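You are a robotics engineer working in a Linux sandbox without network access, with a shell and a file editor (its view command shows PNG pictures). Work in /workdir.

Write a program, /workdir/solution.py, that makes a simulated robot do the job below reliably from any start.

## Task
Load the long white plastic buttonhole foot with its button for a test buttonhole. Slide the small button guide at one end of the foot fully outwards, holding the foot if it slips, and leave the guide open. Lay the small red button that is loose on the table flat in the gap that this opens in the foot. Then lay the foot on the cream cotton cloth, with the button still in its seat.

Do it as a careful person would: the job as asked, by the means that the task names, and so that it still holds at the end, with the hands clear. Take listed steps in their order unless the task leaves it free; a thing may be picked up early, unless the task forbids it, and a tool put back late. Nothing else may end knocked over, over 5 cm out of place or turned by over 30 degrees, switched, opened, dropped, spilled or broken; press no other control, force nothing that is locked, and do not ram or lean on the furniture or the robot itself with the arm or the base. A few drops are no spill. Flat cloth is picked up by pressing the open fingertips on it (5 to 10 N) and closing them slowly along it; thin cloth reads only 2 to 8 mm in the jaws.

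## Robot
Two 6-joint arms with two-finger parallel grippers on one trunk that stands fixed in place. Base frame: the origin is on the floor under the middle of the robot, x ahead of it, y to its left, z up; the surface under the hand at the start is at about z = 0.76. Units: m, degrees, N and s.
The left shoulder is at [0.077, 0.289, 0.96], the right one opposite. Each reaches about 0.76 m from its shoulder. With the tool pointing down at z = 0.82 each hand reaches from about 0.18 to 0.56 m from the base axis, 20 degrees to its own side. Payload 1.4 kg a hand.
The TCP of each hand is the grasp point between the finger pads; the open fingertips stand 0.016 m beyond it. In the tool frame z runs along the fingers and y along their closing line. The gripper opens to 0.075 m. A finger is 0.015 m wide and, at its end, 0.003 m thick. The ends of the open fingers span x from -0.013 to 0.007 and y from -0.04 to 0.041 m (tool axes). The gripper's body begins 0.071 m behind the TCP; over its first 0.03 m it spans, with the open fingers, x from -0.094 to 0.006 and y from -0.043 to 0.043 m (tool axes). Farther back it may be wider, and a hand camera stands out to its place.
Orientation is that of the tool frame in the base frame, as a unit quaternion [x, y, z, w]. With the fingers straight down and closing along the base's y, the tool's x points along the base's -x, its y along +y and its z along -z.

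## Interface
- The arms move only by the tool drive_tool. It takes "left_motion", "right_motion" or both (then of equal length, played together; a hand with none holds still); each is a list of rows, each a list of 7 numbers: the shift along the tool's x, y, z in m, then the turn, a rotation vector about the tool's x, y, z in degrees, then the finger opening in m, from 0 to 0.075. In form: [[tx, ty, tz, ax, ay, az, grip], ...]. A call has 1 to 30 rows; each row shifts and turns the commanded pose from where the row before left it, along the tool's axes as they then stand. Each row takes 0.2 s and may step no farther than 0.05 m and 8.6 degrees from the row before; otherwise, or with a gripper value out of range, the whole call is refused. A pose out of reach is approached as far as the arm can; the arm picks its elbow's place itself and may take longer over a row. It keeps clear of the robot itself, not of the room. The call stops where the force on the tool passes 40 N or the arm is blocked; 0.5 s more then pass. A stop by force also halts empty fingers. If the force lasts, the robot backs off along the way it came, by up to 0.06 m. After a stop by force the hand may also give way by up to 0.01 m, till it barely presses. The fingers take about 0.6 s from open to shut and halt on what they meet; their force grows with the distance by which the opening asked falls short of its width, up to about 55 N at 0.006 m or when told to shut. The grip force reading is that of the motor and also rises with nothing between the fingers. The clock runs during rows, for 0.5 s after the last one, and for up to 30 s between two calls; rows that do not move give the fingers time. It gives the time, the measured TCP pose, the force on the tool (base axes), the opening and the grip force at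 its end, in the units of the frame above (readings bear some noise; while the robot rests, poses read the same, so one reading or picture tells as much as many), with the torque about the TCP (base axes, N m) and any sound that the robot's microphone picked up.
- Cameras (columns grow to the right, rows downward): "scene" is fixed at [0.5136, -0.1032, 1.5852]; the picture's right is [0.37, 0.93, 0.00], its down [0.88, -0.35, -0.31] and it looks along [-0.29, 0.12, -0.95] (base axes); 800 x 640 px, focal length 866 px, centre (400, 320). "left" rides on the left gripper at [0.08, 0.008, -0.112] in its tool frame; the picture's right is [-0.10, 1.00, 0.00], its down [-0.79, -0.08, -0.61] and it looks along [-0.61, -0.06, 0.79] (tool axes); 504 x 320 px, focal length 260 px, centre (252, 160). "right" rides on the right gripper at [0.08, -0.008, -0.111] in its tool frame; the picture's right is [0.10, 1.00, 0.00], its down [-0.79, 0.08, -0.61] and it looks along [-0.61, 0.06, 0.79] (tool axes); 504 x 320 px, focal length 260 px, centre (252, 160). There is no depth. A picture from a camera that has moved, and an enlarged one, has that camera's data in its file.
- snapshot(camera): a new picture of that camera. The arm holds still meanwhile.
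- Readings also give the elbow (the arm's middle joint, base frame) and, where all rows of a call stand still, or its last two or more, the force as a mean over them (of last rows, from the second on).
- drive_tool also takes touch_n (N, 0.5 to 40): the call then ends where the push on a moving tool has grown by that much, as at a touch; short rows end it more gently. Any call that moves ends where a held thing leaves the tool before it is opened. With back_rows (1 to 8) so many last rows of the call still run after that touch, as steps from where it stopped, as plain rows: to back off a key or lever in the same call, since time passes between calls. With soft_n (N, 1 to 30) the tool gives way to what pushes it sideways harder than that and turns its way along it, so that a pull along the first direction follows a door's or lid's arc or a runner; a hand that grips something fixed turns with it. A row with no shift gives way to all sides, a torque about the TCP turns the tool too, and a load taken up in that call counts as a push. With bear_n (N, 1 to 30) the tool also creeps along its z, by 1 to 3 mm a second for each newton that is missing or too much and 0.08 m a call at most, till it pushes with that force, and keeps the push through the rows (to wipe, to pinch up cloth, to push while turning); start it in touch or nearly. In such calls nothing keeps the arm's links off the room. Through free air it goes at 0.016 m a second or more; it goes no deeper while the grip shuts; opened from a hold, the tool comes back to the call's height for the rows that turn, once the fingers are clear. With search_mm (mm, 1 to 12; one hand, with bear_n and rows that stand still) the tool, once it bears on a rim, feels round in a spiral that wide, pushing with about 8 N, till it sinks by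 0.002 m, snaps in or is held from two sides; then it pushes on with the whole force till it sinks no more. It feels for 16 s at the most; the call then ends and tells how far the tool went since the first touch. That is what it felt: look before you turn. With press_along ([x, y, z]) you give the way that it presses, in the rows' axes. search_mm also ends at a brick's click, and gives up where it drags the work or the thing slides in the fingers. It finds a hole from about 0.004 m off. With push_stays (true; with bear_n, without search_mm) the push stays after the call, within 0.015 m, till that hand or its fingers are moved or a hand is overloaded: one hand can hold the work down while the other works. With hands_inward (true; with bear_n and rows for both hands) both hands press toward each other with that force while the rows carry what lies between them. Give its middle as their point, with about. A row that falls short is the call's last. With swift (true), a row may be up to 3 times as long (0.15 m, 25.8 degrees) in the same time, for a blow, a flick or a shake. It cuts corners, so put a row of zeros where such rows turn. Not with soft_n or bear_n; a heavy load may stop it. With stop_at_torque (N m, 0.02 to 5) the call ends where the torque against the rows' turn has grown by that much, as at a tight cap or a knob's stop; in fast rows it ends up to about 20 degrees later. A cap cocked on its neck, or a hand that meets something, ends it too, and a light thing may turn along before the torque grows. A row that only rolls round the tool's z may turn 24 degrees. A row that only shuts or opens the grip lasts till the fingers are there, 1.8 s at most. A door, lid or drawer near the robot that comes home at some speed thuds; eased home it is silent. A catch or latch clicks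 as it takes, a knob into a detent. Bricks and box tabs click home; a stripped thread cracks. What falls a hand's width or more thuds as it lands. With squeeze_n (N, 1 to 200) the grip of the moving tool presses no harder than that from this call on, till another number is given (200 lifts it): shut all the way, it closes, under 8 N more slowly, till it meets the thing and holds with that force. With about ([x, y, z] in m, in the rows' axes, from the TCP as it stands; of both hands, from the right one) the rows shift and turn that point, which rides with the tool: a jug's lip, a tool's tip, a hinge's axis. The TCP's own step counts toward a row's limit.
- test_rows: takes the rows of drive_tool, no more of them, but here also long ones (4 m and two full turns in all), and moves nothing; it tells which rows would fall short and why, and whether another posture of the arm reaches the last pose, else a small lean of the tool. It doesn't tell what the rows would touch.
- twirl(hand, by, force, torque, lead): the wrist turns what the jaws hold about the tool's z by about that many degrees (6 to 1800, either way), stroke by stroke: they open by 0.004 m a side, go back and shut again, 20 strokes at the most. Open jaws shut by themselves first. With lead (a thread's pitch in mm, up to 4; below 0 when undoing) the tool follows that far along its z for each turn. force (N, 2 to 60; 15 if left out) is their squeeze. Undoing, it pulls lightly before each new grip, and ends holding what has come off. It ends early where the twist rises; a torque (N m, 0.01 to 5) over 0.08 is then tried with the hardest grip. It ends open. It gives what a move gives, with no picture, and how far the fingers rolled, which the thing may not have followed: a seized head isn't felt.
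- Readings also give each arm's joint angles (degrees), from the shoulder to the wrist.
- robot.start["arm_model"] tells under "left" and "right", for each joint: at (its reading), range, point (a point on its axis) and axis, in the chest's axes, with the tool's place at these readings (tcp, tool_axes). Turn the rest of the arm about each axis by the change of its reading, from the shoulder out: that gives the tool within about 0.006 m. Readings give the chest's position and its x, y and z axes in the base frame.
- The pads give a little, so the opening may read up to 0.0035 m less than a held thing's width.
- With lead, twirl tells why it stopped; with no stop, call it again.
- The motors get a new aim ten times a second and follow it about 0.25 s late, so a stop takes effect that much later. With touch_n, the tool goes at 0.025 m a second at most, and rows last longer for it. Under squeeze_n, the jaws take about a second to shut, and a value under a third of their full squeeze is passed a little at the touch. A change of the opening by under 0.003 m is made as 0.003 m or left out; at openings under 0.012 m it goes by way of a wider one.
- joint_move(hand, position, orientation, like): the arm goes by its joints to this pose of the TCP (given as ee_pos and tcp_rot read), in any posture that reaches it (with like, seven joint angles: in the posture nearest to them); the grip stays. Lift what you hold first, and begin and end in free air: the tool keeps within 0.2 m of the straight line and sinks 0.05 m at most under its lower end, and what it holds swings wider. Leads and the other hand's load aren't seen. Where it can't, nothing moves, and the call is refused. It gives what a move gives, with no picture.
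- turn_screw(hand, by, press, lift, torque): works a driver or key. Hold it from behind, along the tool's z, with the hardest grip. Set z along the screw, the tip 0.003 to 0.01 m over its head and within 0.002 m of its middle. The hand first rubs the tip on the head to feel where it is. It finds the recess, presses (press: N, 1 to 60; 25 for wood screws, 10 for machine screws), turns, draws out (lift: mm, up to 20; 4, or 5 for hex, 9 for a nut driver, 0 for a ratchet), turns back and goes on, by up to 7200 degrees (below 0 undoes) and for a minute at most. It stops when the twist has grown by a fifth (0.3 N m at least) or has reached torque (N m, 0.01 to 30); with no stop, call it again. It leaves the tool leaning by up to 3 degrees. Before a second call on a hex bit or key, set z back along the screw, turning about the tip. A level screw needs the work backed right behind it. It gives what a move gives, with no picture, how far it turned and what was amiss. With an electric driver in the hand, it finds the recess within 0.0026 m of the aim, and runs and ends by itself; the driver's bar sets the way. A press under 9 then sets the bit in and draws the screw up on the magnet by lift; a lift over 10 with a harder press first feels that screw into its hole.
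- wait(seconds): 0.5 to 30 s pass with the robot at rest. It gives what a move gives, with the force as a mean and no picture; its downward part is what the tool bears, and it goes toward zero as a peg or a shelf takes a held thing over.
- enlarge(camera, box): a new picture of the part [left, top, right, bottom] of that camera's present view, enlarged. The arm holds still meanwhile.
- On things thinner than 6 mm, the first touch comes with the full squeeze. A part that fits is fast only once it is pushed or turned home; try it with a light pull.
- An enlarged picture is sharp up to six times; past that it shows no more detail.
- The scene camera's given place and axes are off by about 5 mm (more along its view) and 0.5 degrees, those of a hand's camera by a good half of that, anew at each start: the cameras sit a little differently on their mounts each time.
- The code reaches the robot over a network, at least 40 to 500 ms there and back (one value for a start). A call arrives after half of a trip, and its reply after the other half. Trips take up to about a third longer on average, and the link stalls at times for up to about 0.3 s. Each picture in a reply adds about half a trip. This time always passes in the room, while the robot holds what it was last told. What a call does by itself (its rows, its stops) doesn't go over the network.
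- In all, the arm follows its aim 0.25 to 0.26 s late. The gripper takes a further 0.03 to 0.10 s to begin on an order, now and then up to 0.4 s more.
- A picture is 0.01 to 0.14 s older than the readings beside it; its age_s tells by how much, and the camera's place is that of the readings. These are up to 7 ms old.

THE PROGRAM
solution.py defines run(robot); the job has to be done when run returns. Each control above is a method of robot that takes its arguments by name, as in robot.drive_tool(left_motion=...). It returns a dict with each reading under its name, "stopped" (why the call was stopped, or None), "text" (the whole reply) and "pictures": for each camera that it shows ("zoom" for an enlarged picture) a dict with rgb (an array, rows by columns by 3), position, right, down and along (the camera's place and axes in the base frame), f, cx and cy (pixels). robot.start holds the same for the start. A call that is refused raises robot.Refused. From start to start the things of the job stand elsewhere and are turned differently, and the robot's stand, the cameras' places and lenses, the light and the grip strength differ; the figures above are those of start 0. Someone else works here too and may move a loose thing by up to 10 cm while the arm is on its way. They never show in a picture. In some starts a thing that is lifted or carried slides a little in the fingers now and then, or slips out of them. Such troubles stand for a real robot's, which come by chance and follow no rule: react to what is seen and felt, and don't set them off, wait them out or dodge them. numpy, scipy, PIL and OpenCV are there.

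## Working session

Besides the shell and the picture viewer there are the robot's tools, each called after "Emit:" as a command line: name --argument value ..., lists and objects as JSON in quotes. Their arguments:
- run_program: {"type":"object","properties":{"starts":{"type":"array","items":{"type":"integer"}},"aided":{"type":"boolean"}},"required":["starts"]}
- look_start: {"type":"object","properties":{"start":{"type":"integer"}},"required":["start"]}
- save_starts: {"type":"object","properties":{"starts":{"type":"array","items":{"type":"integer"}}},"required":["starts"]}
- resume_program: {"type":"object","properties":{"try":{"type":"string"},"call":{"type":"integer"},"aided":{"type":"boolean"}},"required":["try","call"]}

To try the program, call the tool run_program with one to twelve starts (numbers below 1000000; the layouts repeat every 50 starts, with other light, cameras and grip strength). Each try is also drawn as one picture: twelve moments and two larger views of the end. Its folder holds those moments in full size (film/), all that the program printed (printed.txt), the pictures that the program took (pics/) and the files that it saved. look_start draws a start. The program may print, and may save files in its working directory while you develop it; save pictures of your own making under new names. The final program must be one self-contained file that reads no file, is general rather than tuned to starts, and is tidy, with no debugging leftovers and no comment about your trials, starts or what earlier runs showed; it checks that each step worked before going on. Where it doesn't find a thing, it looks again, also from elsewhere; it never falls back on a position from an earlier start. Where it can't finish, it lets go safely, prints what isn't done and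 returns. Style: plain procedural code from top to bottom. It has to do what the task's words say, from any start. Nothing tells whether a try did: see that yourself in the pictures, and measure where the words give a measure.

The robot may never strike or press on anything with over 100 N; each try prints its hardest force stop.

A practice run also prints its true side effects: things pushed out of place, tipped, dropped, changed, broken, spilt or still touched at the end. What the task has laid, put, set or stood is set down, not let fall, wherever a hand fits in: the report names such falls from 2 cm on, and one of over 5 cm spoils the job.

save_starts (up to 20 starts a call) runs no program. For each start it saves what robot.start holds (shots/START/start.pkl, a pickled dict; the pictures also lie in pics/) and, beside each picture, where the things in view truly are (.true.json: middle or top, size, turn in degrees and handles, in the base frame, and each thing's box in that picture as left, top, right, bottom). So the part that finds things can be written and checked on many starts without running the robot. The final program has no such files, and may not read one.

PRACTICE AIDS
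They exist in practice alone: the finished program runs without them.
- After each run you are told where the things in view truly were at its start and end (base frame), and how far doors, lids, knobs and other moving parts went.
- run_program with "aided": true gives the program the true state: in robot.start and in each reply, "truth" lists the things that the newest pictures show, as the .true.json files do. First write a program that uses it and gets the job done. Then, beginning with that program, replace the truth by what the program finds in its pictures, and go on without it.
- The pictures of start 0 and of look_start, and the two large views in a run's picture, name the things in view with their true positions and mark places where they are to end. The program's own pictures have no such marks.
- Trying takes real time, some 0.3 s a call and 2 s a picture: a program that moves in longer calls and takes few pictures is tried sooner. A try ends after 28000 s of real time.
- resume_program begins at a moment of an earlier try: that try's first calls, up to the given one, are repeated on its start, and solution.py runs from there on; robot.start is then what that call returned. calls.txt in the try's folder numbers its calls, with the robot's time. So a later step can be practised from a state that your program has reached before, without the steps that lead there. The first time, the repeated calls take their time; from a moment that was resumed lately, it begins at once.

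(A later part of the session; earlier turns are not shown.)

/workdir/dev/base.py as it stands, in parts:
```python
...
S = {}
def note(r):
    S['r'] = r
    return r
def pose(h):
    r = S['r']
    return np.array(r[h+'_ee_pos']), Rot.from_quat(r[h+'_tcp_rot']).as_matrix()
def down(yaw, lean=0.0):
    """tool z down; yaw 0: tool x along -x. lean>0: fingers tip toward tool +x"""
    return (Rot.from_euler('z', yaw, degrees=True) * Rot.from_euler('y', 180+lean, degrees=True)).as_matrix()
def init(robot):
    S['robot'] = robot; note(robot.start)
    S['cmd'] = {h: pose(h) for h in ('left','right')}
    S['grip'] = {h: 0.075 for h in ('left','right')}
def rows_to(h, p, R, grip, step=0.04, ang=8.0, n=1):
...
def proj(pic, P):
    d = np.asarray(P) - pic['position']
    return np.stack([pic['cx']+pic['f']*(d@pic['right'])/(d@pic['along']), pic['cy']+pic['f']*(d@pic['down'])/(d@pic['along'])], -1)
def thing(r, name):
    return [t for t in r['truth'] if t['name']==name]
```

Emit:
run_program --starts '[0]' --aided true

```text
start 0: the program ran to its end; ended at 9 s after 14 calls; force stops 0; side effects: none; picture: runs/003_start0/film.png
truly, at the start (base frame, m): button guide plate middle [0.348, -0.084, 0.763], slid to 0.012 (shut 0.012, open 0.028); small button middle [0.427, 0.05, 0.761], turned -37.0 degrees; button seat top [0.346, -0.094, 0.763], turned 171.0 degrees; white buttonhole foot middle [0.358, -0.03, 0.764], turned 171.0 degrees; cotton sample piece middle [0.52, -0.018, 0.76], its own corners [[0.441, 0.047, 0.761], [0.447, -0.081, 0.76], [0.594, -0.08, 0.761], [0.588, 0.047, 0.76]], 100% lying open; buttonhole foot carriage middle [0.36, -0.004, 0.762], slid to -0.0 (shut 0.0, open 0.034); small button middle [0.46, -0.122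, 0.761], turned -27.0 degrees; cloth offcut middle [0.489, 0.167, 0.761], its own corners [[0.448, 0.193, 0.76], [0.48, 0.13, 0.76], [0.529, 0.142, 0.76], [0.497, 0.205, 0.76]], 100% lying open; lint brush middle [0.449, 0.258, 0.763], turned -78.0 degrees; zigzag presser foot middle [0.514, -0.215, 0.763], turned -90.0 degrees; spare bobbin middle [0.525, -0.275, 0.766], turned -52.0 degrees; tailors chalk middle [0.569, 0.122, 0.763], turned -64.0 degrees; thimble middle [0.53, 0.265, 0.771], turned -90.0 degrees; large button middle [0.565, -0.115, 0.761], turned -77.0 degrees; accessory tray middle [0.621, -0.296, 0.812], slid to 0.0 (shut 0.0, open 0.1); small button middle [0.641, 0.165, 0.765], turned -11.0 degrees
truly, at the end (base frame, m): button guide plate middle [0.348, -0.084, 0.763], slid to 0.012 (shut 0.012, open 0.028); small button middle [0.427, 0.05, 0.761], turned -37.0 degrees; button seat top [0.346, -0.094, 0.763], turned 171.0 degrees; white buttonhole foot middle [0.358, -0.03, 0.764], turned 171.0 degrees; cotton sample piece middle [0.52, -0.018, 0.76], its own corners [[0.441, 0.047, 0.761], [0.447, -0.081, 0.76], [0.594, -0.08, 0.761], [0.588, 0.047, 0.76]], 100% lying open; buttonhole foot carriage middle [0.36, -0.004, 0.762], slid to -0.0 (shut 0.0, open 0.034); small button middle [0.46, -0.122, 0.761], turned -27.0 degrees; zigzag presser foot middle [0.514, -0.215, 0.763], turned -90.0 degrees; cloth offcut middle [0.489, 0.167, 0.761], its own corners [[0.448, 0.193, 0.76], [0.48, 0.13, 0.76], [0.529, 0.142, 0.76], [0.497, 0.205, 0.76]], 100% lying open; tailors chalk middle [0.569, 0.122, 0.763], turned -64.0 degrees; spare bobbin middle [0.525, -0.275, 0.766], turned -52.0 degrees; lint brush middle [0.449, 0.258, 0.763], turned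 -78.0 degrees; accessory tray middle [0.621, -0.296, 0.812], slid to 0.0 (shut 0.0, open 0.1); shirt placket strip middle [0.697, 0.0, 0.761], its own corners [[0.642, -0.117, 0.76], [0.732, -0.123, 0.76], [0.746, 0.115, 0.762], [0.657, 0.12, 0.763]], 100% lying open; small button middle [0.641, 0.165, 0.765], turned -11.0 degrees; thimble middle [0.53, 0.265, 0.771], turned -90.0 degrees
truly, parts that move: button guide plate slides from 12 (shut) to 28 (open) mm: 12 at the start, 12 to 12 on the way, 12 at the end; buttonhole foot carriage slides from 0 (shut) to 34 (open) mm: -0 at the start, -0 to -0 on the way, -0 at the end; accessory tray slides from 0 (shut) to 100 (open) mm: 0 at the start, 0 to 0 on the way, 0 at the end
 0.2] []
clock: 1.4
left_ee_pos: [0.3168, 0.103, 0.9263]
left_tcp_rot: [0.002, 1.0, -0.005, 0.001]
left_ft_force: [0.0, 0.5, -1.0]
left_torque: [0.04, -0.05, 0.03]
left_finger_gap: 0.075
left_gripper_force: 0.1
left_joint angles: [33.1, 19.8, 0.0, 93.5, 66.3, 89.6, 32.8]
left_elbow: [0.1521, 0.2402, 1.2081]
right_ee_pos: [0.2989, -0.299, 0.9498]
right_tcp_rot: [0.0, 1.0, 0.0, -0.003]
right_ft_force: [7.0, -0.5, 2.3]
right_torque: [0.04, 0.04, 0.01]
right_finger_gap: 0.075
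right_gripper_force: 0.1
right_joint angles: [0.2, 3.1, 0.0, 108.4, 68.9, 90.0, 0.2]
right_elbow: [0.094, -0.3, 1.224]
right joints allow a turn about the tool's z of: [120.0, -120.0]
chest position: [-0.0001, 0.0001, 0.96]
chest axes: [[1.0, 0.0, 0.0], [0.0, 1.0, 0.0], [0.0, 0.0, 1.0]]
left cmd [ 0.378 -0.075  0.83 ] err [-0.0003 -0.0005  0.0033] [-0.4584 -0.3438 -0.    ] None [-8.4, 9.5, -0.6] [46.0, 69.8, 0.0, 28.9, 80.7, 89.8, 46.0] []
[249.8243  53.9316]
{'position': array([ 0.2969, -0.067 ,  0.9446]), 'right': array([ 0.0975,  0.9952, -0.009 ]), 'down': array([ 0.7824, -0.071 ,  0.6187]), 'along': array([ 0.6151, -0.0674, -0.7856]), 'f': 818.9, 'cx': 261.4, 'cy': 497.1, 'age_s': 0.023, 'rgb': (320, 504, 3)}
left cmd [ 0.3692 -0.0962  0.81  ] err [0.0059 0.0168 0.017 ] [-0.7152 -0.2072 34.3306] None [0.4, -0.5, 0.5] [47.2, 77.1, 0.0, 15.6, 86.6, 89.9, 36.5] []
[247.8393  60.9585]
{'position': array([ 0.2965, -0.0562,  0.9374]), 'right': array([ 0.2801,  0.9599, -0.0053]), 'down': array([ 0.7536, -0.2165,  0.6207]), 'along': array([ 0.5946, -0.1778, -0.784 ]), 'f': 818.9, 'cx': 267.8, 'cy': 475.0, 'age_s': 0.044, 'rgb': (320, 504, 3)}
left cmd [ 0.348 -0.095  0.8  ] err [0.021  0.0148 0.0244] [-0.8598  0.     68.0979] None [0.2, 0.6, 0.3] [48.6, 78.1, 0.0, 14.0, 87.1, 90.0, 26.6] []
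[244.8648  71.4017]
{'position': array([ 0.2963, -0.042 ,  0.9348]), 'right': array([ 0.4617,  0.887 , -0.0033]), 'down': array([ 0.6957, -0.3598,  0.6216]), 'along': array([ 0.5503, -0.2894, -0.7832]), 'f': 818.9, 'cx': 277.2, 'cy': 440.3, 'age_s': 0.019, 'rgb': (320, 504, 3)}
left cmd [ 0.3621 -0.0609  0.8   ] err [-0.0115  0.0026  0.0152] [ 0.4898  0.328  26.195 ] None [2.7, -1.7, -0.7] [46.1, 44.9, 0.0, 80.0, 55.6, 90.0, 117.3] []
[243.6608  84.4248]
{'position': array([ 0.3172, -0.1328,  0.9264]), 'right': array([-0.9107,  0.413 ,  0.0083]), 'down': array([0.3299, 0.7152, 0.6161]), 'along': array([ 0.2485,  0.5638, -0.7875]), 'f': 818.9, 'cx': 280.4, 'cy': 399.4, 'age_s': 0.029, 'rgb': (320, 504, 3)}
```

```bash
cd /workdir; ls -R runs/003_start0; cat runs/003_start0/calls.txt | cut -c1-250; head -c 5000 runs/003_start0/printed.txt | tail -c 2500
```

```text
runs/003_start0:
calls.txt
film
film.png
pics
printed.txt
solution.py

runs/003_start0/film:
00_0s.png
01_0s.png
02_0s.png
03_5s.png
04_5s.png
05_5s.png
06_5s.png
07_5s.png
08_5s.png
09_9s.png
10_9s.png
11_9s.png

runs/003_start0/pics:
000_left.json
000_left.png
000_right.json
000_right.png
000_scene.json
000_scene.png
001_zoom.json
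001_zoom.png
004_left.json
004_left.png
005_zoom.json
005_zoom.png
007_left.json
007_left.png
008_zoom.json
008_zoom.png
011_left.json
011_left.png
012_zoom.json
012_zoom.png
014_left.json
014_left.png
015_zoom.json
015_zoom.png
1 0.1 s enlarge
2 1.4 s drive_tool
3 3.2 s drive_tool
4 3.3 s snapshot
5 3.4 s enlarge
6 4.4 s drive_tool
7 4.4 s snapshot
8 4.5 s enlarge
9 5.5 s drive_tool
10 5.5 s snapshot
11 5.6 s enlarge
12 8.8 s drive_tool
13 8.9 s snapshot
14 9.0 s enlarge
w': 0.0, 'shut_open': [0.0, 0.1]}, {'name': 'small button', 'centre': [0.641, 0.165, 0.765], 'size': [0.015, 0.015, 0.003], 'yaw': -11.0, 'tilt': 0, 'foot_top_z': [0.764, 0.767]}]
5.00 times; it has an f, cx and cy of its own
{'position': array([ 0.5136, -0.1032,  1.5852]), 'right': array([0.3707, 0.9288, 0.    ]), 'down': array([ 0.8816, -0.3519, -0.3146]), 'along': array([-0.2921,  0.1166, -0.9492]), 'f': 4331.7, 'cx': 350.0, 'cy': -175.0, 'age_s': 0.042, 'rgb': (640, 800, 3)}
right cmd [ 0.3  -0.3   0.95] err [-0.0011  0.001  -0.0002] [0.     0.3438 0.    ] None [7.0, -0.5, 2.3] [0.2, 3.1, 0.0, 108.4, 68.9, 90.0, 0.2] []
clock: 1.4
left_ee_pos: [0.3168, 0.103, 0.9263]
left_tcp_rot: [0.002, 1.0, -0.005, 0.001]
left_ft_force: [0.0, 0.5, -1.0]
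left_torque: [0.04, -0.05, 0.03]
left_finger_gap: 0.075
left_gripper_force: 0.1
left_joint angles: [33.1, 19.8, 0.0, 93.5, 66.3, 89.6, 32.8]
left_elbow: [0.1521, 0.2402, 1.2081]
right_ee_pos: [0.2989, -0.299, 0.9498]
right_tcp_rot: [0.0, 1.0, 0.0, -0.003]
right_ft_force: [7.0, -0.5, 2.3]
right_torque: [0.04, 0.04, 0.01]
right_finger_gap: 0.075
right_gripper_force: 0.1
right_joint angles: [0.2, 3.1, 0.0, 108.4, 68.9, 90.0, 0.2]
right_elbow: [0.094, -0.3, 1.224]
right joints allow a turn about the tool's z of: [120.0, -120.0]
chest position: [-0.0001, 0.0001, 0.96]
chest axes: [[1.0, 0.0, 0.0], [0.0, 1.0, 0.0], [0.0, 0.0, 1.0]]
left cmd [ 0.378 -0.075  0.83 ] err [-0.0003 -0.0005  0.0033] [-0.4584 -0.3438 -0.    ] None [-8.4, 9.5, -0.6] [46.0, 69.8, 0.0, 28.9, 80.7, 89.8, 46.0] []
[249.8243  53.9316]
{'position': array([ 0.2969, -0.067 ,  0.9446]), 'right': array([ 0.0975,  0.9952, -0.009 ]), 'down': array([ 0.7824, -0.071 ,  0.6187]), 'along': array([ 0.6151, -0.0674, -0.7856]), 'f': 818.9, 'cx': 261.4, 'cy': 497.1, 'age_s': 0.023, 'rgb': (320, 504, 3)}
left cmd [ 0.3692 -0.0962  0.81  ] err [0.0059 0.0168 0.017 ] [-0.7152 -0.2072 34.3306] None [0.4, -0.5, 0.5] [47.2, 77.1, 0.0, 15.6, 86.6, 89.9, 36.5] []
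[247.8393  60.9585]
{'position': array([ 0.2965, -0.0562,  0.9374]), 'right': array([ 0.2801,  0.9599, -0.0053]), 'down': array([ 0.7536, -0.2165,  0.6207]), 'along': array([ 0.5946, -0.1778, -0.784 ]), 'f': 818.9, 'cx': 267.8, 'cy': 475.0, 'age_s': 0.044, 'rgb': (320, 504, 3)}
left cmd [ 0.348 -0.095  0.8  ] err [0.021  0.0148 0.0244] [-0.8598  0.     68.0979] None [0.2, 0.6, 0.3] [48.6, 78.1, 0.0, 14.0, 87.1, 90.0, 26.6] []
[244.8648  71.4017]
{'position': array([ 0.2963, -0.042 ,  0.9348]), 'right': array([ 0.4617
```

View /workdir/runs/003_start0/film.png

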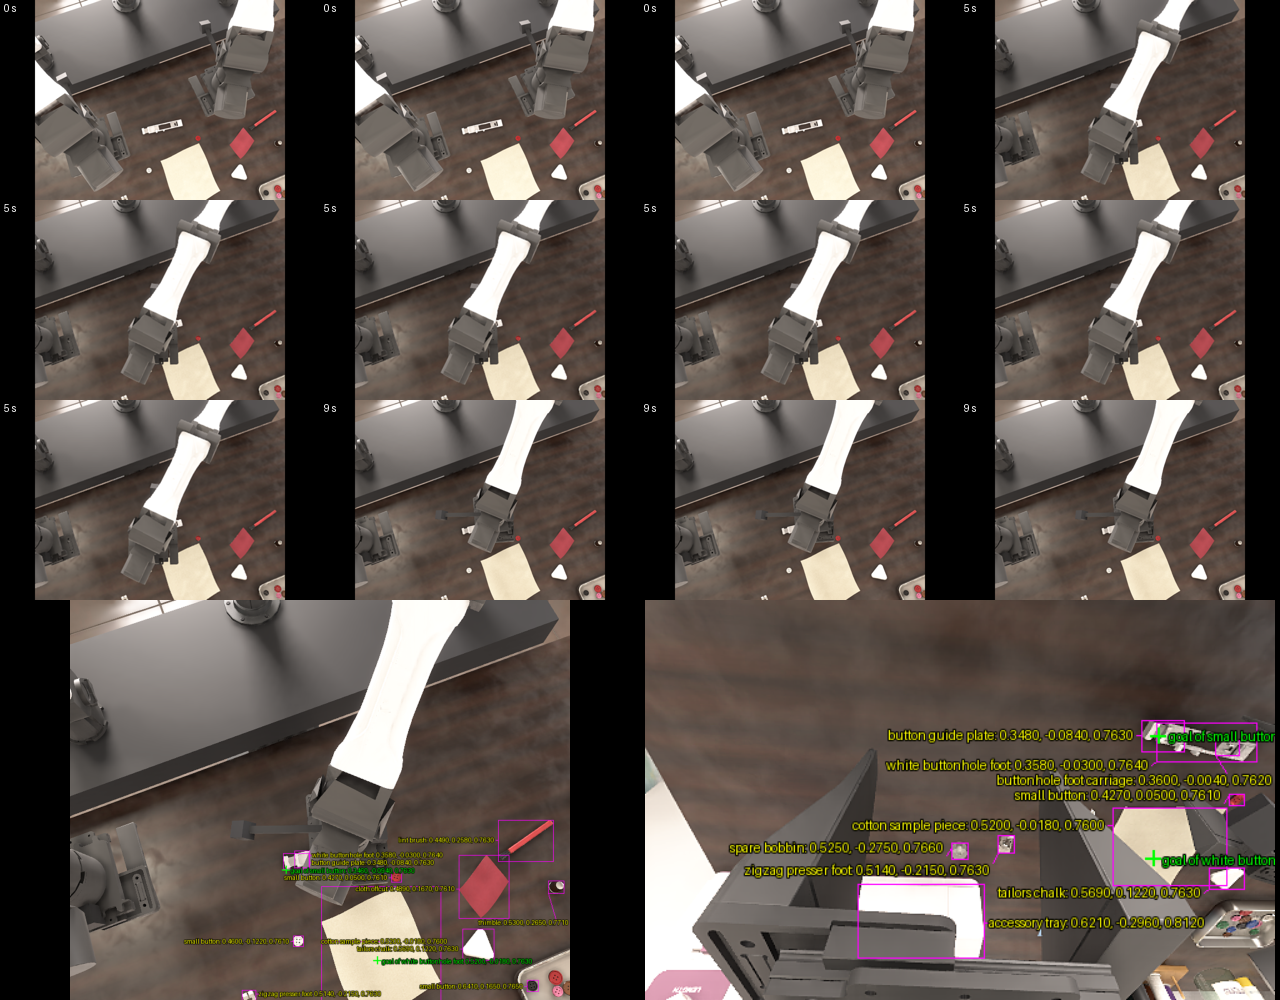

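```bash
cd /workdir; cat > mont.py <<'E'
import sys
from PIL import Image, ImageDraw
out=sys.argv[1]; cols=int(sys.argv[2]); sc=float(sys.argv[3]); fs=sys.argv[4:]
ims=[Image.open(f).convert('RGB') for f in fs]
w=int(max(i.width for i in ims)*sc); h=int(max(i.height for i in ims)*sc)
W=Image.new('RGB',(w*cols,h*((len(ims)+cols-1)//cols)))
for k,i in enumerate(ims):
    j=i.resize((int(i.width*sc),int(i.height*sc)),Image.LANCZOS); ImageDraw.Draw(j).text((3,3),'/'.join(fs[k].split('/')[-3:]),fill=(0,255,0))
    W.paste(j,((k%cols)*w,(k//cols)*h))
W.save(out)
E
cd runs/003_start0/pics; python3 /workdir/mont.py /workdir/pics/a.png 2 1.5 004_left.png 005_zoom.png 012_zoom.png 015_zoom.png
```

```text
(no output)
```

View /workdir/pics/a.png

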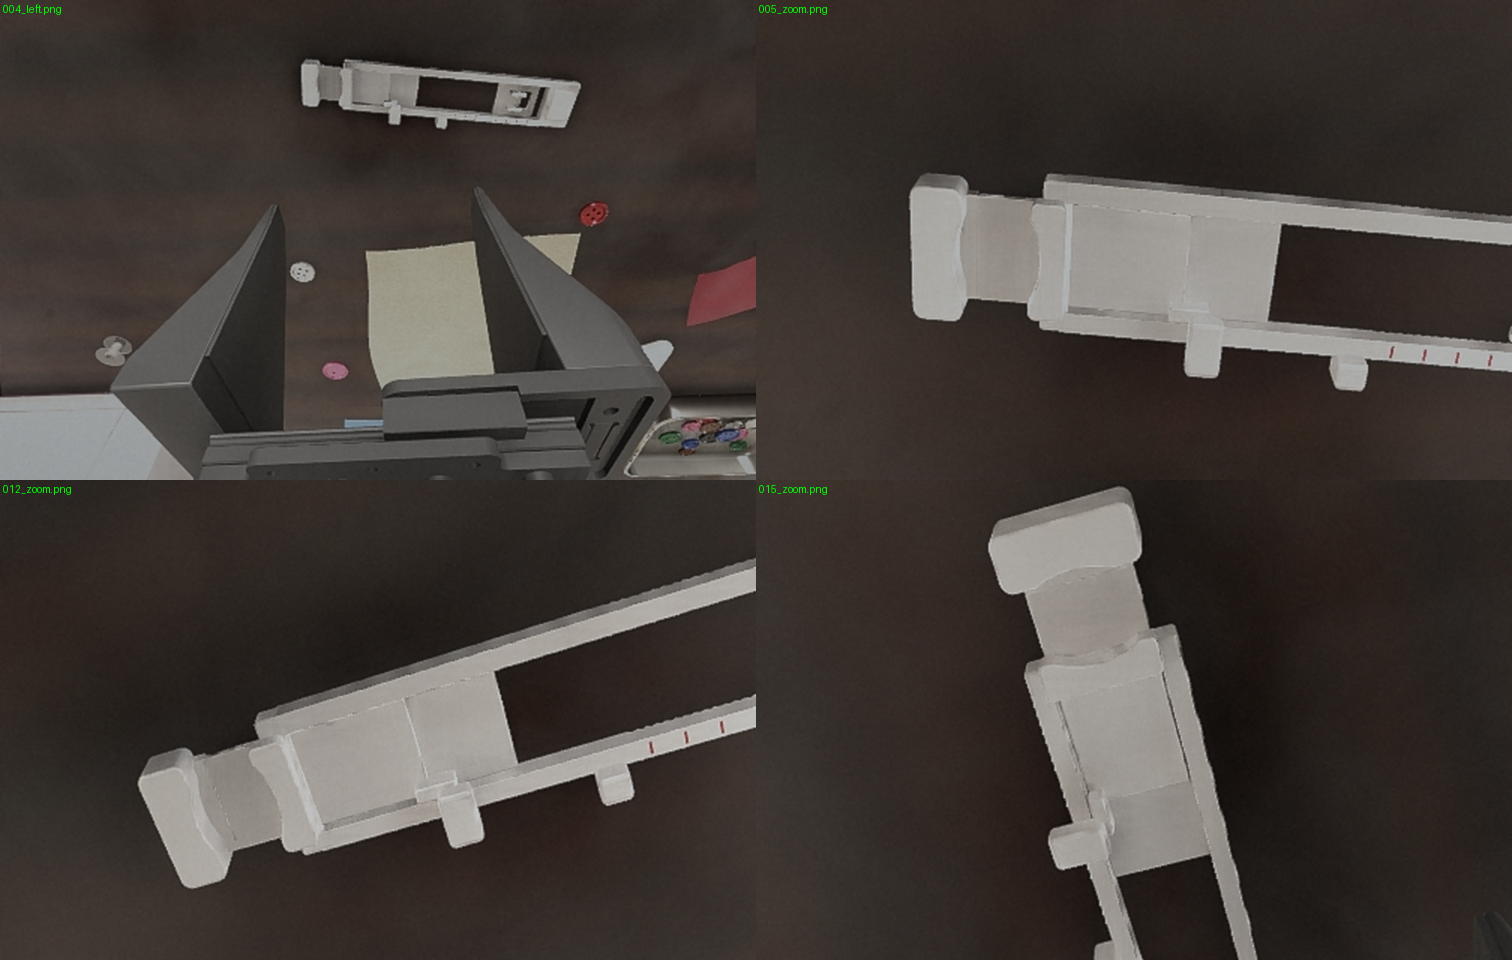

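View /workdir/runs/003_start0/pics/001_zoom.png

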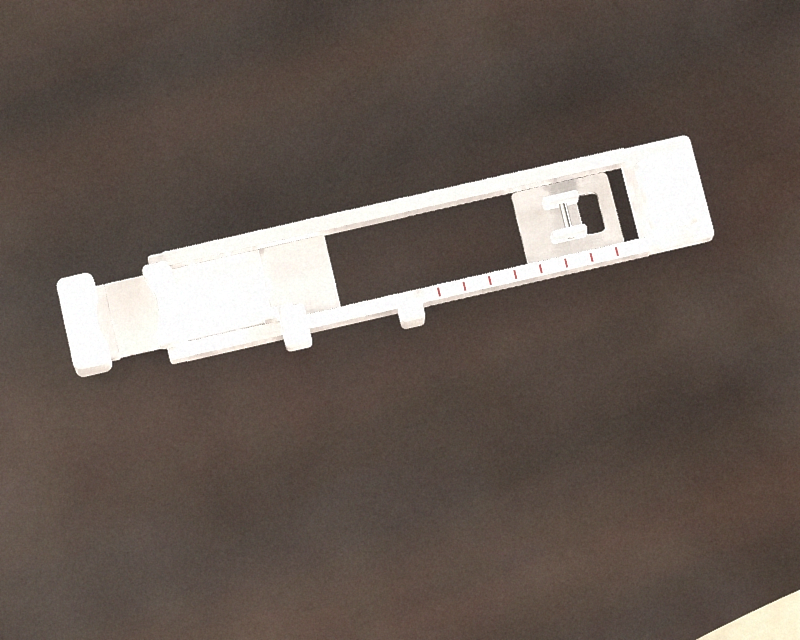

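```bash
cd /workdir; cat > dev/kin.py <<'E'
import numpy as np, pickle
from scipy.spatial.transform import Rotation as Rot
from scipy.optimize import least_squares
np.set_printoptions(precision=4, suppress=True, linewidth=160)
def fk(st, h, q):
    m = st['arm_model'][h]
    R = np.eye(3); t = np.zeros(3)
    for a, p, ax, qi in zip(m['at'], m['point'], m['axis'], q):
        Rj = Rot.from_rotvec(np.array(ax)*np.radians(qi-a)).as_matrix(); p=np.array(p)
        t = t + R @ (p - Rj @ p); R = R @ Rj
    C = np.array(st['chest axes']).T
    return C @ (R @ m['tcp'] + t) + st['chest position'], C @ R @ np.array(m['tool_axes']).T
if __name__=='__main__':
    for s in range(0,40,4):
        st = pickle.load(open(f'shots/{s}/start.pkl','rb'))
        m=st['arm_model']['left']; P=np.array(m['point'])
        print(s, st['chest position'], st['left_ee_pos'], st['right_ee_pos'], P[0], np.linalg.norm(np.diff(P,axis=0),axis=1), np.array(m['tool_axes'])@(m['tcp']-P[6]),np.array(m['tool_axes'])@(m['tcp']-P[5]), st['pictures']['left']['f'],st['pictures']['right']['f'],st['pictures']['scene']['f'])
    st = pickle.load(open(f'shots/0/start.pkl','rb'))
    for q in ([46.0, 69.8, 0.0, 28.9, 80.7, 89.8, 46.0],[46.1, 44.9, 0.0, 80.0, 55.6, 90.0, 117.3],[0,0,0,90,0,90,0],[0,90,0,0,0,90,0]):
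        print(fk(st,'left',q))
    for s in range(0,40,3):
        st = pickle.load(open(f'shots/{s}/start.pkl','rb'))
        for h in ('left','right'):
            R=Rot.from_quat(st[h+'_tcp_rot']).as_matrix(); pc=st['pictures'][h]
            print(s,h,R.T@(pc['position']-st[h+'_ee_pos']),R.T@pc['right'],R.T@pc['along'],pc['f'])
E
python3 dev/kin.py
```

```text
0 [-0.0001, 0.0001, 0.96] [0.3169, 0.103, 0.9263] [0.3401, -0.1992, 0.9538] [ 0.06    0.3    -0.0409] [0.0455 0.     0.264  0.2522 0.0839 0.053 ] [0.044 0.    0.131] [0.0772 0.0214 0.1663] 260.0 260.0 866.3
4 [-0.0001, -0.0, 0.9602] [0.3332, 0.215, 0.9864] [0.3236, -0.0834, 0.9258] [ 0.06    0.3    -0.0409] [0.0455 0.     0.264  0.2522 0.0838 0.0529] [0.0441 0.     0.1309] [0.0822 0.0103 0.1663] 260.0 260.0 867.6
8 [-0.0, 0.0001, 0.9601] [0.36, 0.1636, 0.9263] [0.3041, -0.1359, 0.9742] [ 0.06    0.3    -0.0409] [0.0455 0.     0.264  0.2523 0.0839 0.053 ] [0.0439 0.     0.131 ] [0.0807 0.0146 0.1663] 260.0 260.0 879.2
12 [0.0002, -0.0001, 0.96] [0.3334, 0.2562, 1.0041] [0.2693, -0.0464, 0.9859] [ 0.06    0.3    -0.0409] [0.0455 0.     0.264  0.2522 0.0838 0.053 ] [0.044 0.    0.131] [0.0832 0.0052 0.1664] 260.0 260.0 818.2
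16 [-0.0001, -0.0002, 0.96] [0.2694, 0.038, 0.9715] [0.3309, -0.2152, 0.9767] [ 0.06    0.3    -0.0409] [0.0455 0.     0.2641 0.2523 0.0839 0.0529] [0.044  0.0001 0.1311] [0.0716 0.0282 0.1663] 260.0 260.0 809.1
20 [-0.0, -0.0001, 0.9599] [0.2574, 0.0934, 0.9985] [0.3, -0.1443, 0.973] [ 0.06    0.3    -0.0409] [0.0455 0.     0.264  0.2523 0.0838 0.053 ] [0.044 0.    0.131] [0.074  0.0256 0.1663] 260.0 260.0 822.9
24 [-0.0001, -0.0001, 0.96] [0.287, 0.17, 0.9846] [0.2595, -0.0777, 1.0111] [ 0.06    0.3    -0.0409] [0.0455 0.     0.264  0.2523 0.0839 0.053 ] [ 0.044  -0.0001  0.131 ] [0.0797 0.0169 0.1662] 260.0 260.0 879.2
28 [0.0001, 0.0001, 0.96] [0.3254, 0.2257, 1.0136] [0.3231, -0.0806, 0.926] [ 0.06    0.3    -0.0409] [0.0455 0.     0.264  0.2522 0.0839 0.053 ] [0.044 0.    0.131] [0.0824 0.0093 0.1663] 260.0 260.0 820.8
32 [0.0001, -0.0001, 0.96] [0.2657, 0.0587, 0.9618] [0.2859, -0.1706, 1.0065] [ 0.06    0.3    -0.0409] [0.0455 0.     0.264  0.2523 0.0839 0.0529] [0.044 0.    0.131] [0.0727 0.0272 0.1662] 260.0 260.0 743.6
36 [-0.0001, -0.0, 0.9599] [0.2934, 0.1579, 0.9946] [0.2623, -0.0722, 0.9825] [ 0.06    0.3    -0.0409] [0.0455 0.     0.264  0.2522 0.0839 0.053 ] [0.044 0.    0.131] [0.0793 0.0178 0.1664] 260.0 260.0 826.9
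(array([ 0.3776, -0.0755,  0.8329]), array([[-1.    ,  0.0004,  0.0048],
       [ 0.0003,  1.    , -0.01  ],
       [-0.0048, -0.01  , -1.    ]]))
(array([ 0.3504, -0.0583,  0.8156]), array([[-0.3225, -0.9466, -0.006 ],
       [-0.9466,  0.3225,  0.0063],
       [-0.0039,  0.0077, -1.    ]]))
(array([0.5653, 0.3   , 1.2401]), array([[ 0.    ,  0.0002,  1.    ],
       [ 0.0001,  1.0001, -0.0002],
       [-1.    ,  0.0001,  0.0001]]))
(array([0.8292, 0.2999, 0.976 ]), array([[ 0.    ,  0.0002,  1.    ],
       [ 0.0001,  1.0001, -0.0002],
       [-1.    ,  0.0001,  0.0001]]))
0 left [ 0.0806  0.0074 -0.1112] [-0.0974  0.9953 -0.0028] [-0.6098 -0.0574  0.7904] 260.0
0 right [ 0.0806 -0.0077 -0.1119] [ 0.0989  0.995  -0.0033] [-0.6106  0.0634  0.7894] 260.0
3 left [ 0.0798  0.007  -0.1113] [-0.0972  0.9952  0.0002] [-0.609  -0.0597  0.7909] 260.0
3 right [ 0.081  -0.0083 -0.1127] [0.0973 0.9953 0.0009] [-0.6106  0.059   0.7897] 260.0
6 left [ 0.0805  0.008  -0.1116] [-0.0944  0.9956  0.001 ] [-0.6102 -0.0586  0.7902] 260.0
6 right [ 0.079  -0.0074 -0.1122] [0.0995 0.995  0.0005] [-0.609   0.0605  0.7909] 260.0
9 left [ 0.081   0.007  -0.1114] [-0.0968  0.9953  0.    ] [-0.6086 -0.0592  0.7912] 260.0
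9 right [ 0.0805 -0.0071 -0.1125] [ 0.0974  0.9953 -0.0018] [-0.6081  0.061   0.7916] 260.0
12 left [ 0.0793  0.0079 -0.1116] [-0.0964  0.9953  0.0005] [-0.6096 -0.0594  0.7905] 260.0
12 right [ 0.0804 -0.009  -0.1122] [0.0986 0.9951 0.0005] [-0.609   0.06    0.7909] 260.0
15 left [ 0.0809  0.0079 -0.1115] [-0.0963  0.9954 -0.002 ] [-0.6101 -0.0576  0.7902] 260.0
15 right [ 0.0796 -0.0071 -0.1121] [0.0975 0.9952 0.0005] [-0.61    0.0594  0.7901] 260.0
18 left [ 0.0792  0.0075 -0.1113] [-0.0947  0.9955 -0.0006] [-0.61   -0.0575  0.7902] 260.0
18 right [ 0.0804 -0.009  -0.1126] [0.0996 0.995  0.0002] [-0.6098  0.0609  0.7902] 260.0
21 left [ 0.081   0.0078 -0.1114] [-0.0961  0.9954  0.0005] [-0.6086 -0.059   0.7914] 260.0
21 right [ 0.0801 -0.0067 -0.1126] [ 0.099   0.9951 -0.0006] [-0.6082  0.061   0.7914] 260.0
24 left [ 0.0795  0.0071 -0.1112] [-0.0956  0.9954 -0.002 ] [-0.6111 -0.0572  0.7894] 260.0
24 right [ 0.0806 -0.0089 -0.1125] [ 0.0976  0.9952 -0.0022] [-0.61    0.0615  0.7901] 260.0
27 left [ 0.0793  0.0073 -0.1113] [-0.0977  0.9953  0.0006] [-0.6109 -0.0604  0.7894] 260.0
27 right [ 0.0801 -0.0088 -0.1127] [0.0965 0.9953 0.0017] [-0.6096  0.0579  0.7907] 260.0
30 left [ 0.0796  0.0073 -0.1111] [-0.0944  0.9955 -0.0006] [-0.6098 -0.0573  0.7904] 260.0
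30 right [ 0.0808 -0.0081 -0.1124] [ 0.099   0.995  -0.0005] [-0.6092  0.061   0.7907] 260.0
33 left [ 0.0799  0.0066 -0.1112] [-0.0959  0.9954  0.0003] [-0.6087 -0.0589  0.7912] 260.0
33 right [ 0.0813 -0.0079 -0.1128] [0.0989 0.9951 0.0005] [-0.6079  0.06    0.7918] 260.0
36 left [ 0.0801  0.0071 -0.1115] [-0.0976  0.9952  0.0004] [-0.6083 -0.06    0.7915] 260.0
36 right [ 0.0812 -0.0077 -0.1126] [ 0.0982  0.9952 -0.0014] [-0.6082  0.0611  0.7915] 260.0
39 left [ 0.0801  0.0086 -0.1115] [-0.0969  0.9953  0.0029] [-0.6097 -0.0616  0.7902] 260.0
39 right [ 0.0787 -0.0079 -0.1125] [0.0965 0.9953 0.0007] [-0.6089  0.0584  0.7911] 260.0
```

```bash
cd /workdir; python3 -c "
from PIL import Image
import pickle, numpy as np
W=Image.new('RGB',(504*4,320*4))
for i,s in enumerate(range(1,17)):
    st=pickle.load(open(f'shots/{s}/start.pkl','rb'))
    W.paste(Image.fromarray(st['pictures']['left']['rgb']),((i%4)*504,(i//4)*320))
W.save('pics/a.png')
"
```

```text
(no output)
```

View /workdir/pics/a.png

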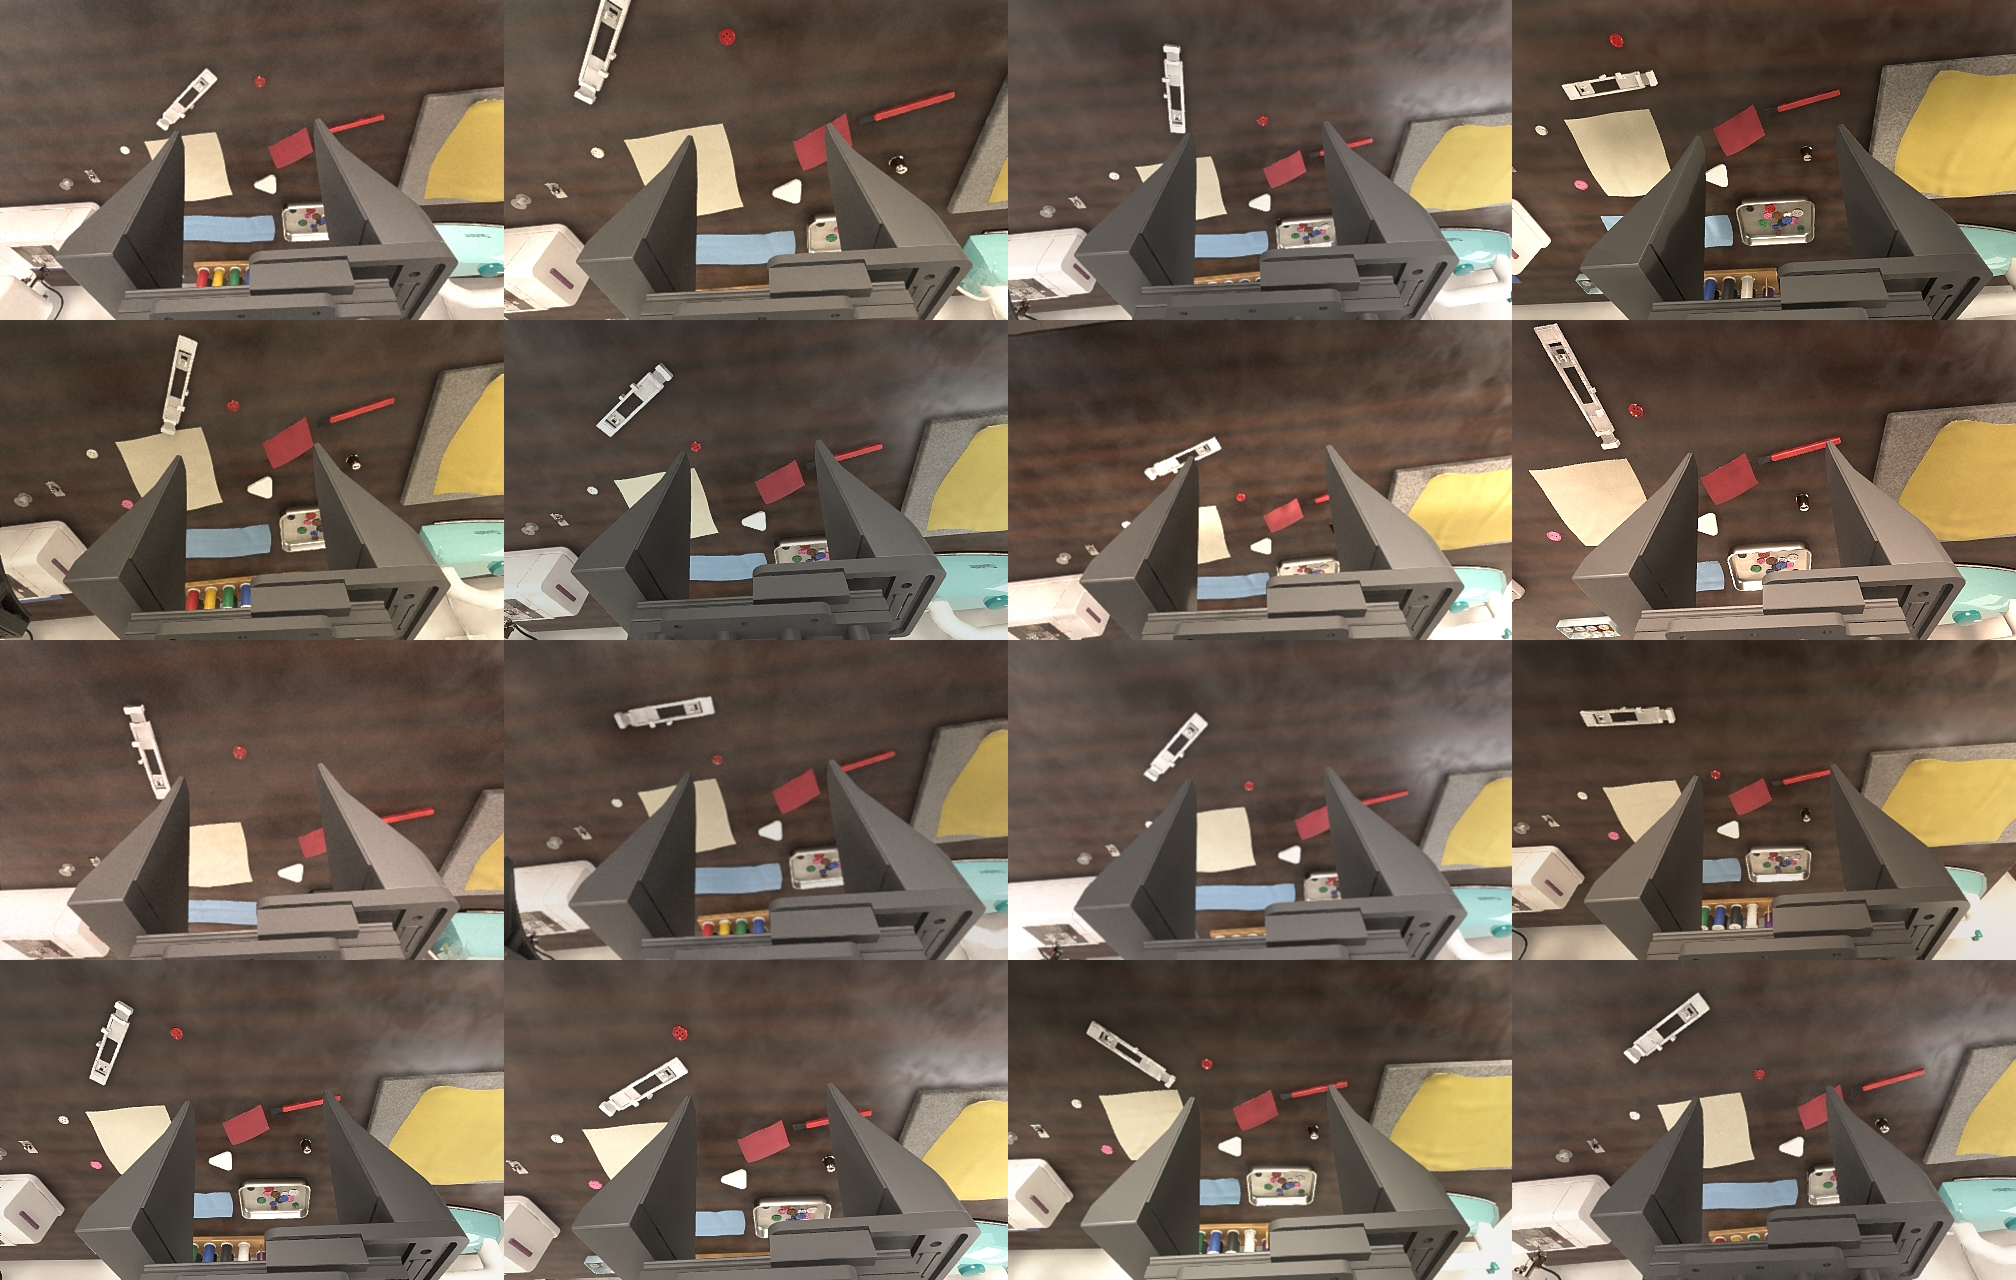

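```bash
cd /workdir; cat >> dev/base.py <<'E'
def ik(h, p, R):
    s = 1 if h=='left' else -1
    W = np.asarray(p) - 0.1663*R[:,2] - 0.044*R[:,0] - [0.06, 0.3*s, 0.96]
    a = np.arctan2(W[1], W[0])
    er = np.array([np.cos(a), np.sin(a), 0]); en = np.array([-np.sin(a), np.cos(a), 0])
    z = R[:,2]
    side = np.degrees(np.arcsin(z@en))
    pit = np.arctan2(-z[2], z@er)
    r5 = W@er - 0.02 - 0.074*np.cos(pit); z5 = W[2] + 0.074*np.sin(pit)
    d = np.hypot(r5, z5)
    if d > 0.516: return None
    bend = np.arccos((d*d - 0.264**2 - 0.2522**2)/(2*0.264*0.2522))
    q2 = 90 - np.degrees(np.arctan2(z5, r5) + np.arctan2(0.2522*np.sin(bend), 0.264+0.2522*np.cos(bend)))
    q4 = np.degrees(bend) + 13.76
    q5 = np.degrees(pit) + 90 - q2 - q4
    x0 = -(np.sin(pit)*er + np.array([0,0,np.cos(pit)]))
    roll = np.degrees(np.arctan2(np.cross(x0, R[:,0])@z, x0@R[:,0]))
    return np.array([np.degrees(a), q2, q4, q5, side, roll])
def go(h, p, R, grip=None, step=0.04, n=1, quiet=False, **kw):
    if grip is None: grip = S['grip'][h]
    p = np.array(p, float)
    rows = rows_to(h, p, R, grip, step=step, n=n)
    for i in range(0, len(rows), 30):
        r = note(S['robot'].drive_tool(**{h+'_motion': rows[i:i+30]}, **kw))
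    S['cmd'][h] = (p, R); S['grip'][h] = grip
    pp, RR = pose(h)
    if not quiet: print(h, 'cmd', p, 'err', (pp-p)*1000, np.degrees(Rot.from_matrix(RR@R.T).as_rotvec()).round(1), r['stopped'], 'F', r[h+'_ft_force'], 'gap', r[h+'_finger_gap'], r[h+'_gripper_force'], r[h+'_joint angles'])
    return r
LOG = []
def keep(tag, r):
    LOG.append((tag, {k:v for k,v in r.items()}))
    return r
def dump():
    pickle.dump(LOG, open('log.pkl','wb'))
def zoom(cam, u, k=5):
    w, h = (800, 640) if cam=='scene' else (504, 320)
    bw, bh = round(w/k), round(h/k)
    x = int(np.clip(u[0]-bw/2, 0, w-bw)); y = int(np.clip(u[1]-bh/2, 0, h-bh))
    return S['robot'].enlarge(camera=cam, box=[x, y, x+bw, y+bh])
E
cat > dev/t.py <<'E'
exec(open('dev/base.py').read())
print(ik('left',[0.3777,-0.0755,0.8333],down(0)))
print(ik('left',[0.3169,0.103,0.9263],down(0)))
print(ik('right',[0.3401,-0.1992,0.9538],down(0)))
print(ik('left',[0.3506,-0.0583,0.8152],down(71.2)))
print(down(0,20))
for L in (0,-10,-20,-25,-30):
    for r in np.arange(0.44,0.66,0.02):
        q=ik('left',[0.06+r,0.3,0.776],down(0,L))
        print(L,round(r,2),None if q is None else q.round(0))
E
python3 dev/t.py
```

```text
[-46.0724  72.1556  24.1541  83.6903   0.     -46.0724]
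[-33.2129  20.1293  93.05    66.8207   0.     -33.2129]
[17.2765 14.9457 93.5836 71.4707 -0.     17.2765]
[ -46.0941   44.4888   80.8696   54.6416    0.     -117.2941]
[[-0.9397  0.     -0.342 ]
 [ 0.      1.      0.    ]
 [ 0.342   0.     -0.9397]]
0 0.44 [ 0. 59. 64. 57.  0.  0.]
0 0.46 [ 0. 65. 52. 63.  0.  0.]
0 0.48 [ 0. 73. 35. 72.  0.  0.]
0 0.5 None
0 0.52 None
0 0.54 None
0 0.56 None
0 0.58 None
0 0.6 None
0 0.62 None
0 0.64 None
0 0.66 None
-10 0.44 [ 0. 48. 83. 39.  0.  0.]
-10 0.46 [ 0. 53. 74. 43.  0.  0.]
-10 0.48 [ 0. 58. 65. 47.  0.  0.]
-10 0.5 [ 0. 63. 54. 53.  0.  0.]
-10 0.52 [ 0. 72. 37. 61.  0.  0.]
-10 0.54 None
-10 0.56 None
-10 0.58 None
-10 0.6 None
-10 0.62 None
-10 0.64 None
-10 0.66 None
-20 0.44 [ 0. 41. 98. 22.  0.  0.]
-20 0.46 [ 0. 44. 91. 25.  0.  0.]
-20 0.48 [ 0. 48. 84. 28.  0.  0.]
-20 0.5 [ 0. 52. 76. 32.  0.  0.]
-20 0.52 [ 0. 57. 66. 36.  0.  0.]
-20 0.54 [ 0. 63. 55. 42.  0.  0.]
-20 0.56 [ 0. 71. 40. 49.  0.  0.]
-20 0.58 None
-20 0.6 None
-20 0.62 None
-20 0.64 None
-20 0.66 None
-25 0.44 [  0.  38. 105.  13.   0.   0.]
-25 0.46 [ 0. 41. 98. 16.  0.  0.]
-25 0.48 [ 0. 45. 92. 19.  0.  0.]
-25 0.5 [ 0. 49. 84. 22.  0.  0.]
-25 0.52 [ 0. 53. 76. 26.  0.  0.]
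-25 0.54 [ 0. 57. 67. 30.  0.  0.]
-25 0.56 [ 0. 63. 56. 36.  0.  0.]
-25 0.58 [ 0. 70. 42. 43.  0.  0.]
-25 0.6 None
-25 0.62 None
-25 0.64 None
-25 0.66 None
-30 0.44 [  0.  35. 111.   4.   0.   0.]
-30 0.46 [  0.  38. 105.   7.   0.   0.]
-30 0.48 [ 0. 42. 99. 10.  0.  0.]
-30 0.5 [ 0. 45. 92. 13.  0.  0.]
-30 0.52 [ 0. 49. 85. 16.  0.  0.]
-30 0.54 [ 0. 53. 77. 20.  0.  0.]
-30 0.56 [ 0. 58. 68. 24.  0.  0.]
-30 0.58 [ 0. 63. 57. 30.  0.  0.]
-30 0.6 [ 0. 71. 42. 37.  0.  0.]
-30 0.62 None
-30 0.64 None
-30 0.66 None
```

```bash
cd /workdir; cat > dev/e2.py <<'E'
def run(robot):
    init(robot)
    keep('start', robot.start)
    sc = robot.start['pictures']['scene']
    cl = np.array(thing(robot.start, 'cotton sample piece')[0]['centre'])
    go('right', [0.2,-0.4,0.95], down(-20))
    # fingers over the cloth as seen from the scene camera
    p = cl + (sc['position']-cl)*0.25
    for roll, g in [(0,0.0),(0,0.02),(90,0.02),(-90,0.02)]:
        R = down(-35,-90) @ Rot.from_euler('z', roll, degrees=True).as_matrix()
        print(ik('left', p, R))
        go('left', p, R, g); go('left', p, R, g, n=3)
        keep(f'side{roll}_{g}', zoom('scene', proj(sc, p - 0.01*R[:,2]), 6))
    R = down(-30,-10)
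    p = cl + [-0.06,0.03,0.06]
    go('left', p+[0,0,0.1], R)
    for g in (0.075, 0.04, 0.02, 0.0):
        go('left', p, R, g);  go('left', p, R, g, n=3)
        r = keep(f'tips{g}', robot.snapshot(camera='left'))
        keep(f'tipsz{g}', zoom('left', [252,135], 3 if g>0.05 else 5))
    # pose errors
    for p, R in [([0.3,0.05,0.95],down(0)),([0.3,0.05,0.88],down(0)),([0.35,0.0,0.86],down(0)),([0.35,0.05,0.86],down(-40)),([0.35,0.05,0.86],down(40)),([0.35,0.05,0.86],down(-90)),([0.35,0.05,0.86],down(-30,-25)),([0.3,0.1,0.86],down(-30,20))]:
        go('left', p, R, 0.075)
        keep('view', robot.snapshot(camera='left'))
    dump()
E
cat dev/base.py dev/e2.py > solution.py
```

```text
(no output)
```

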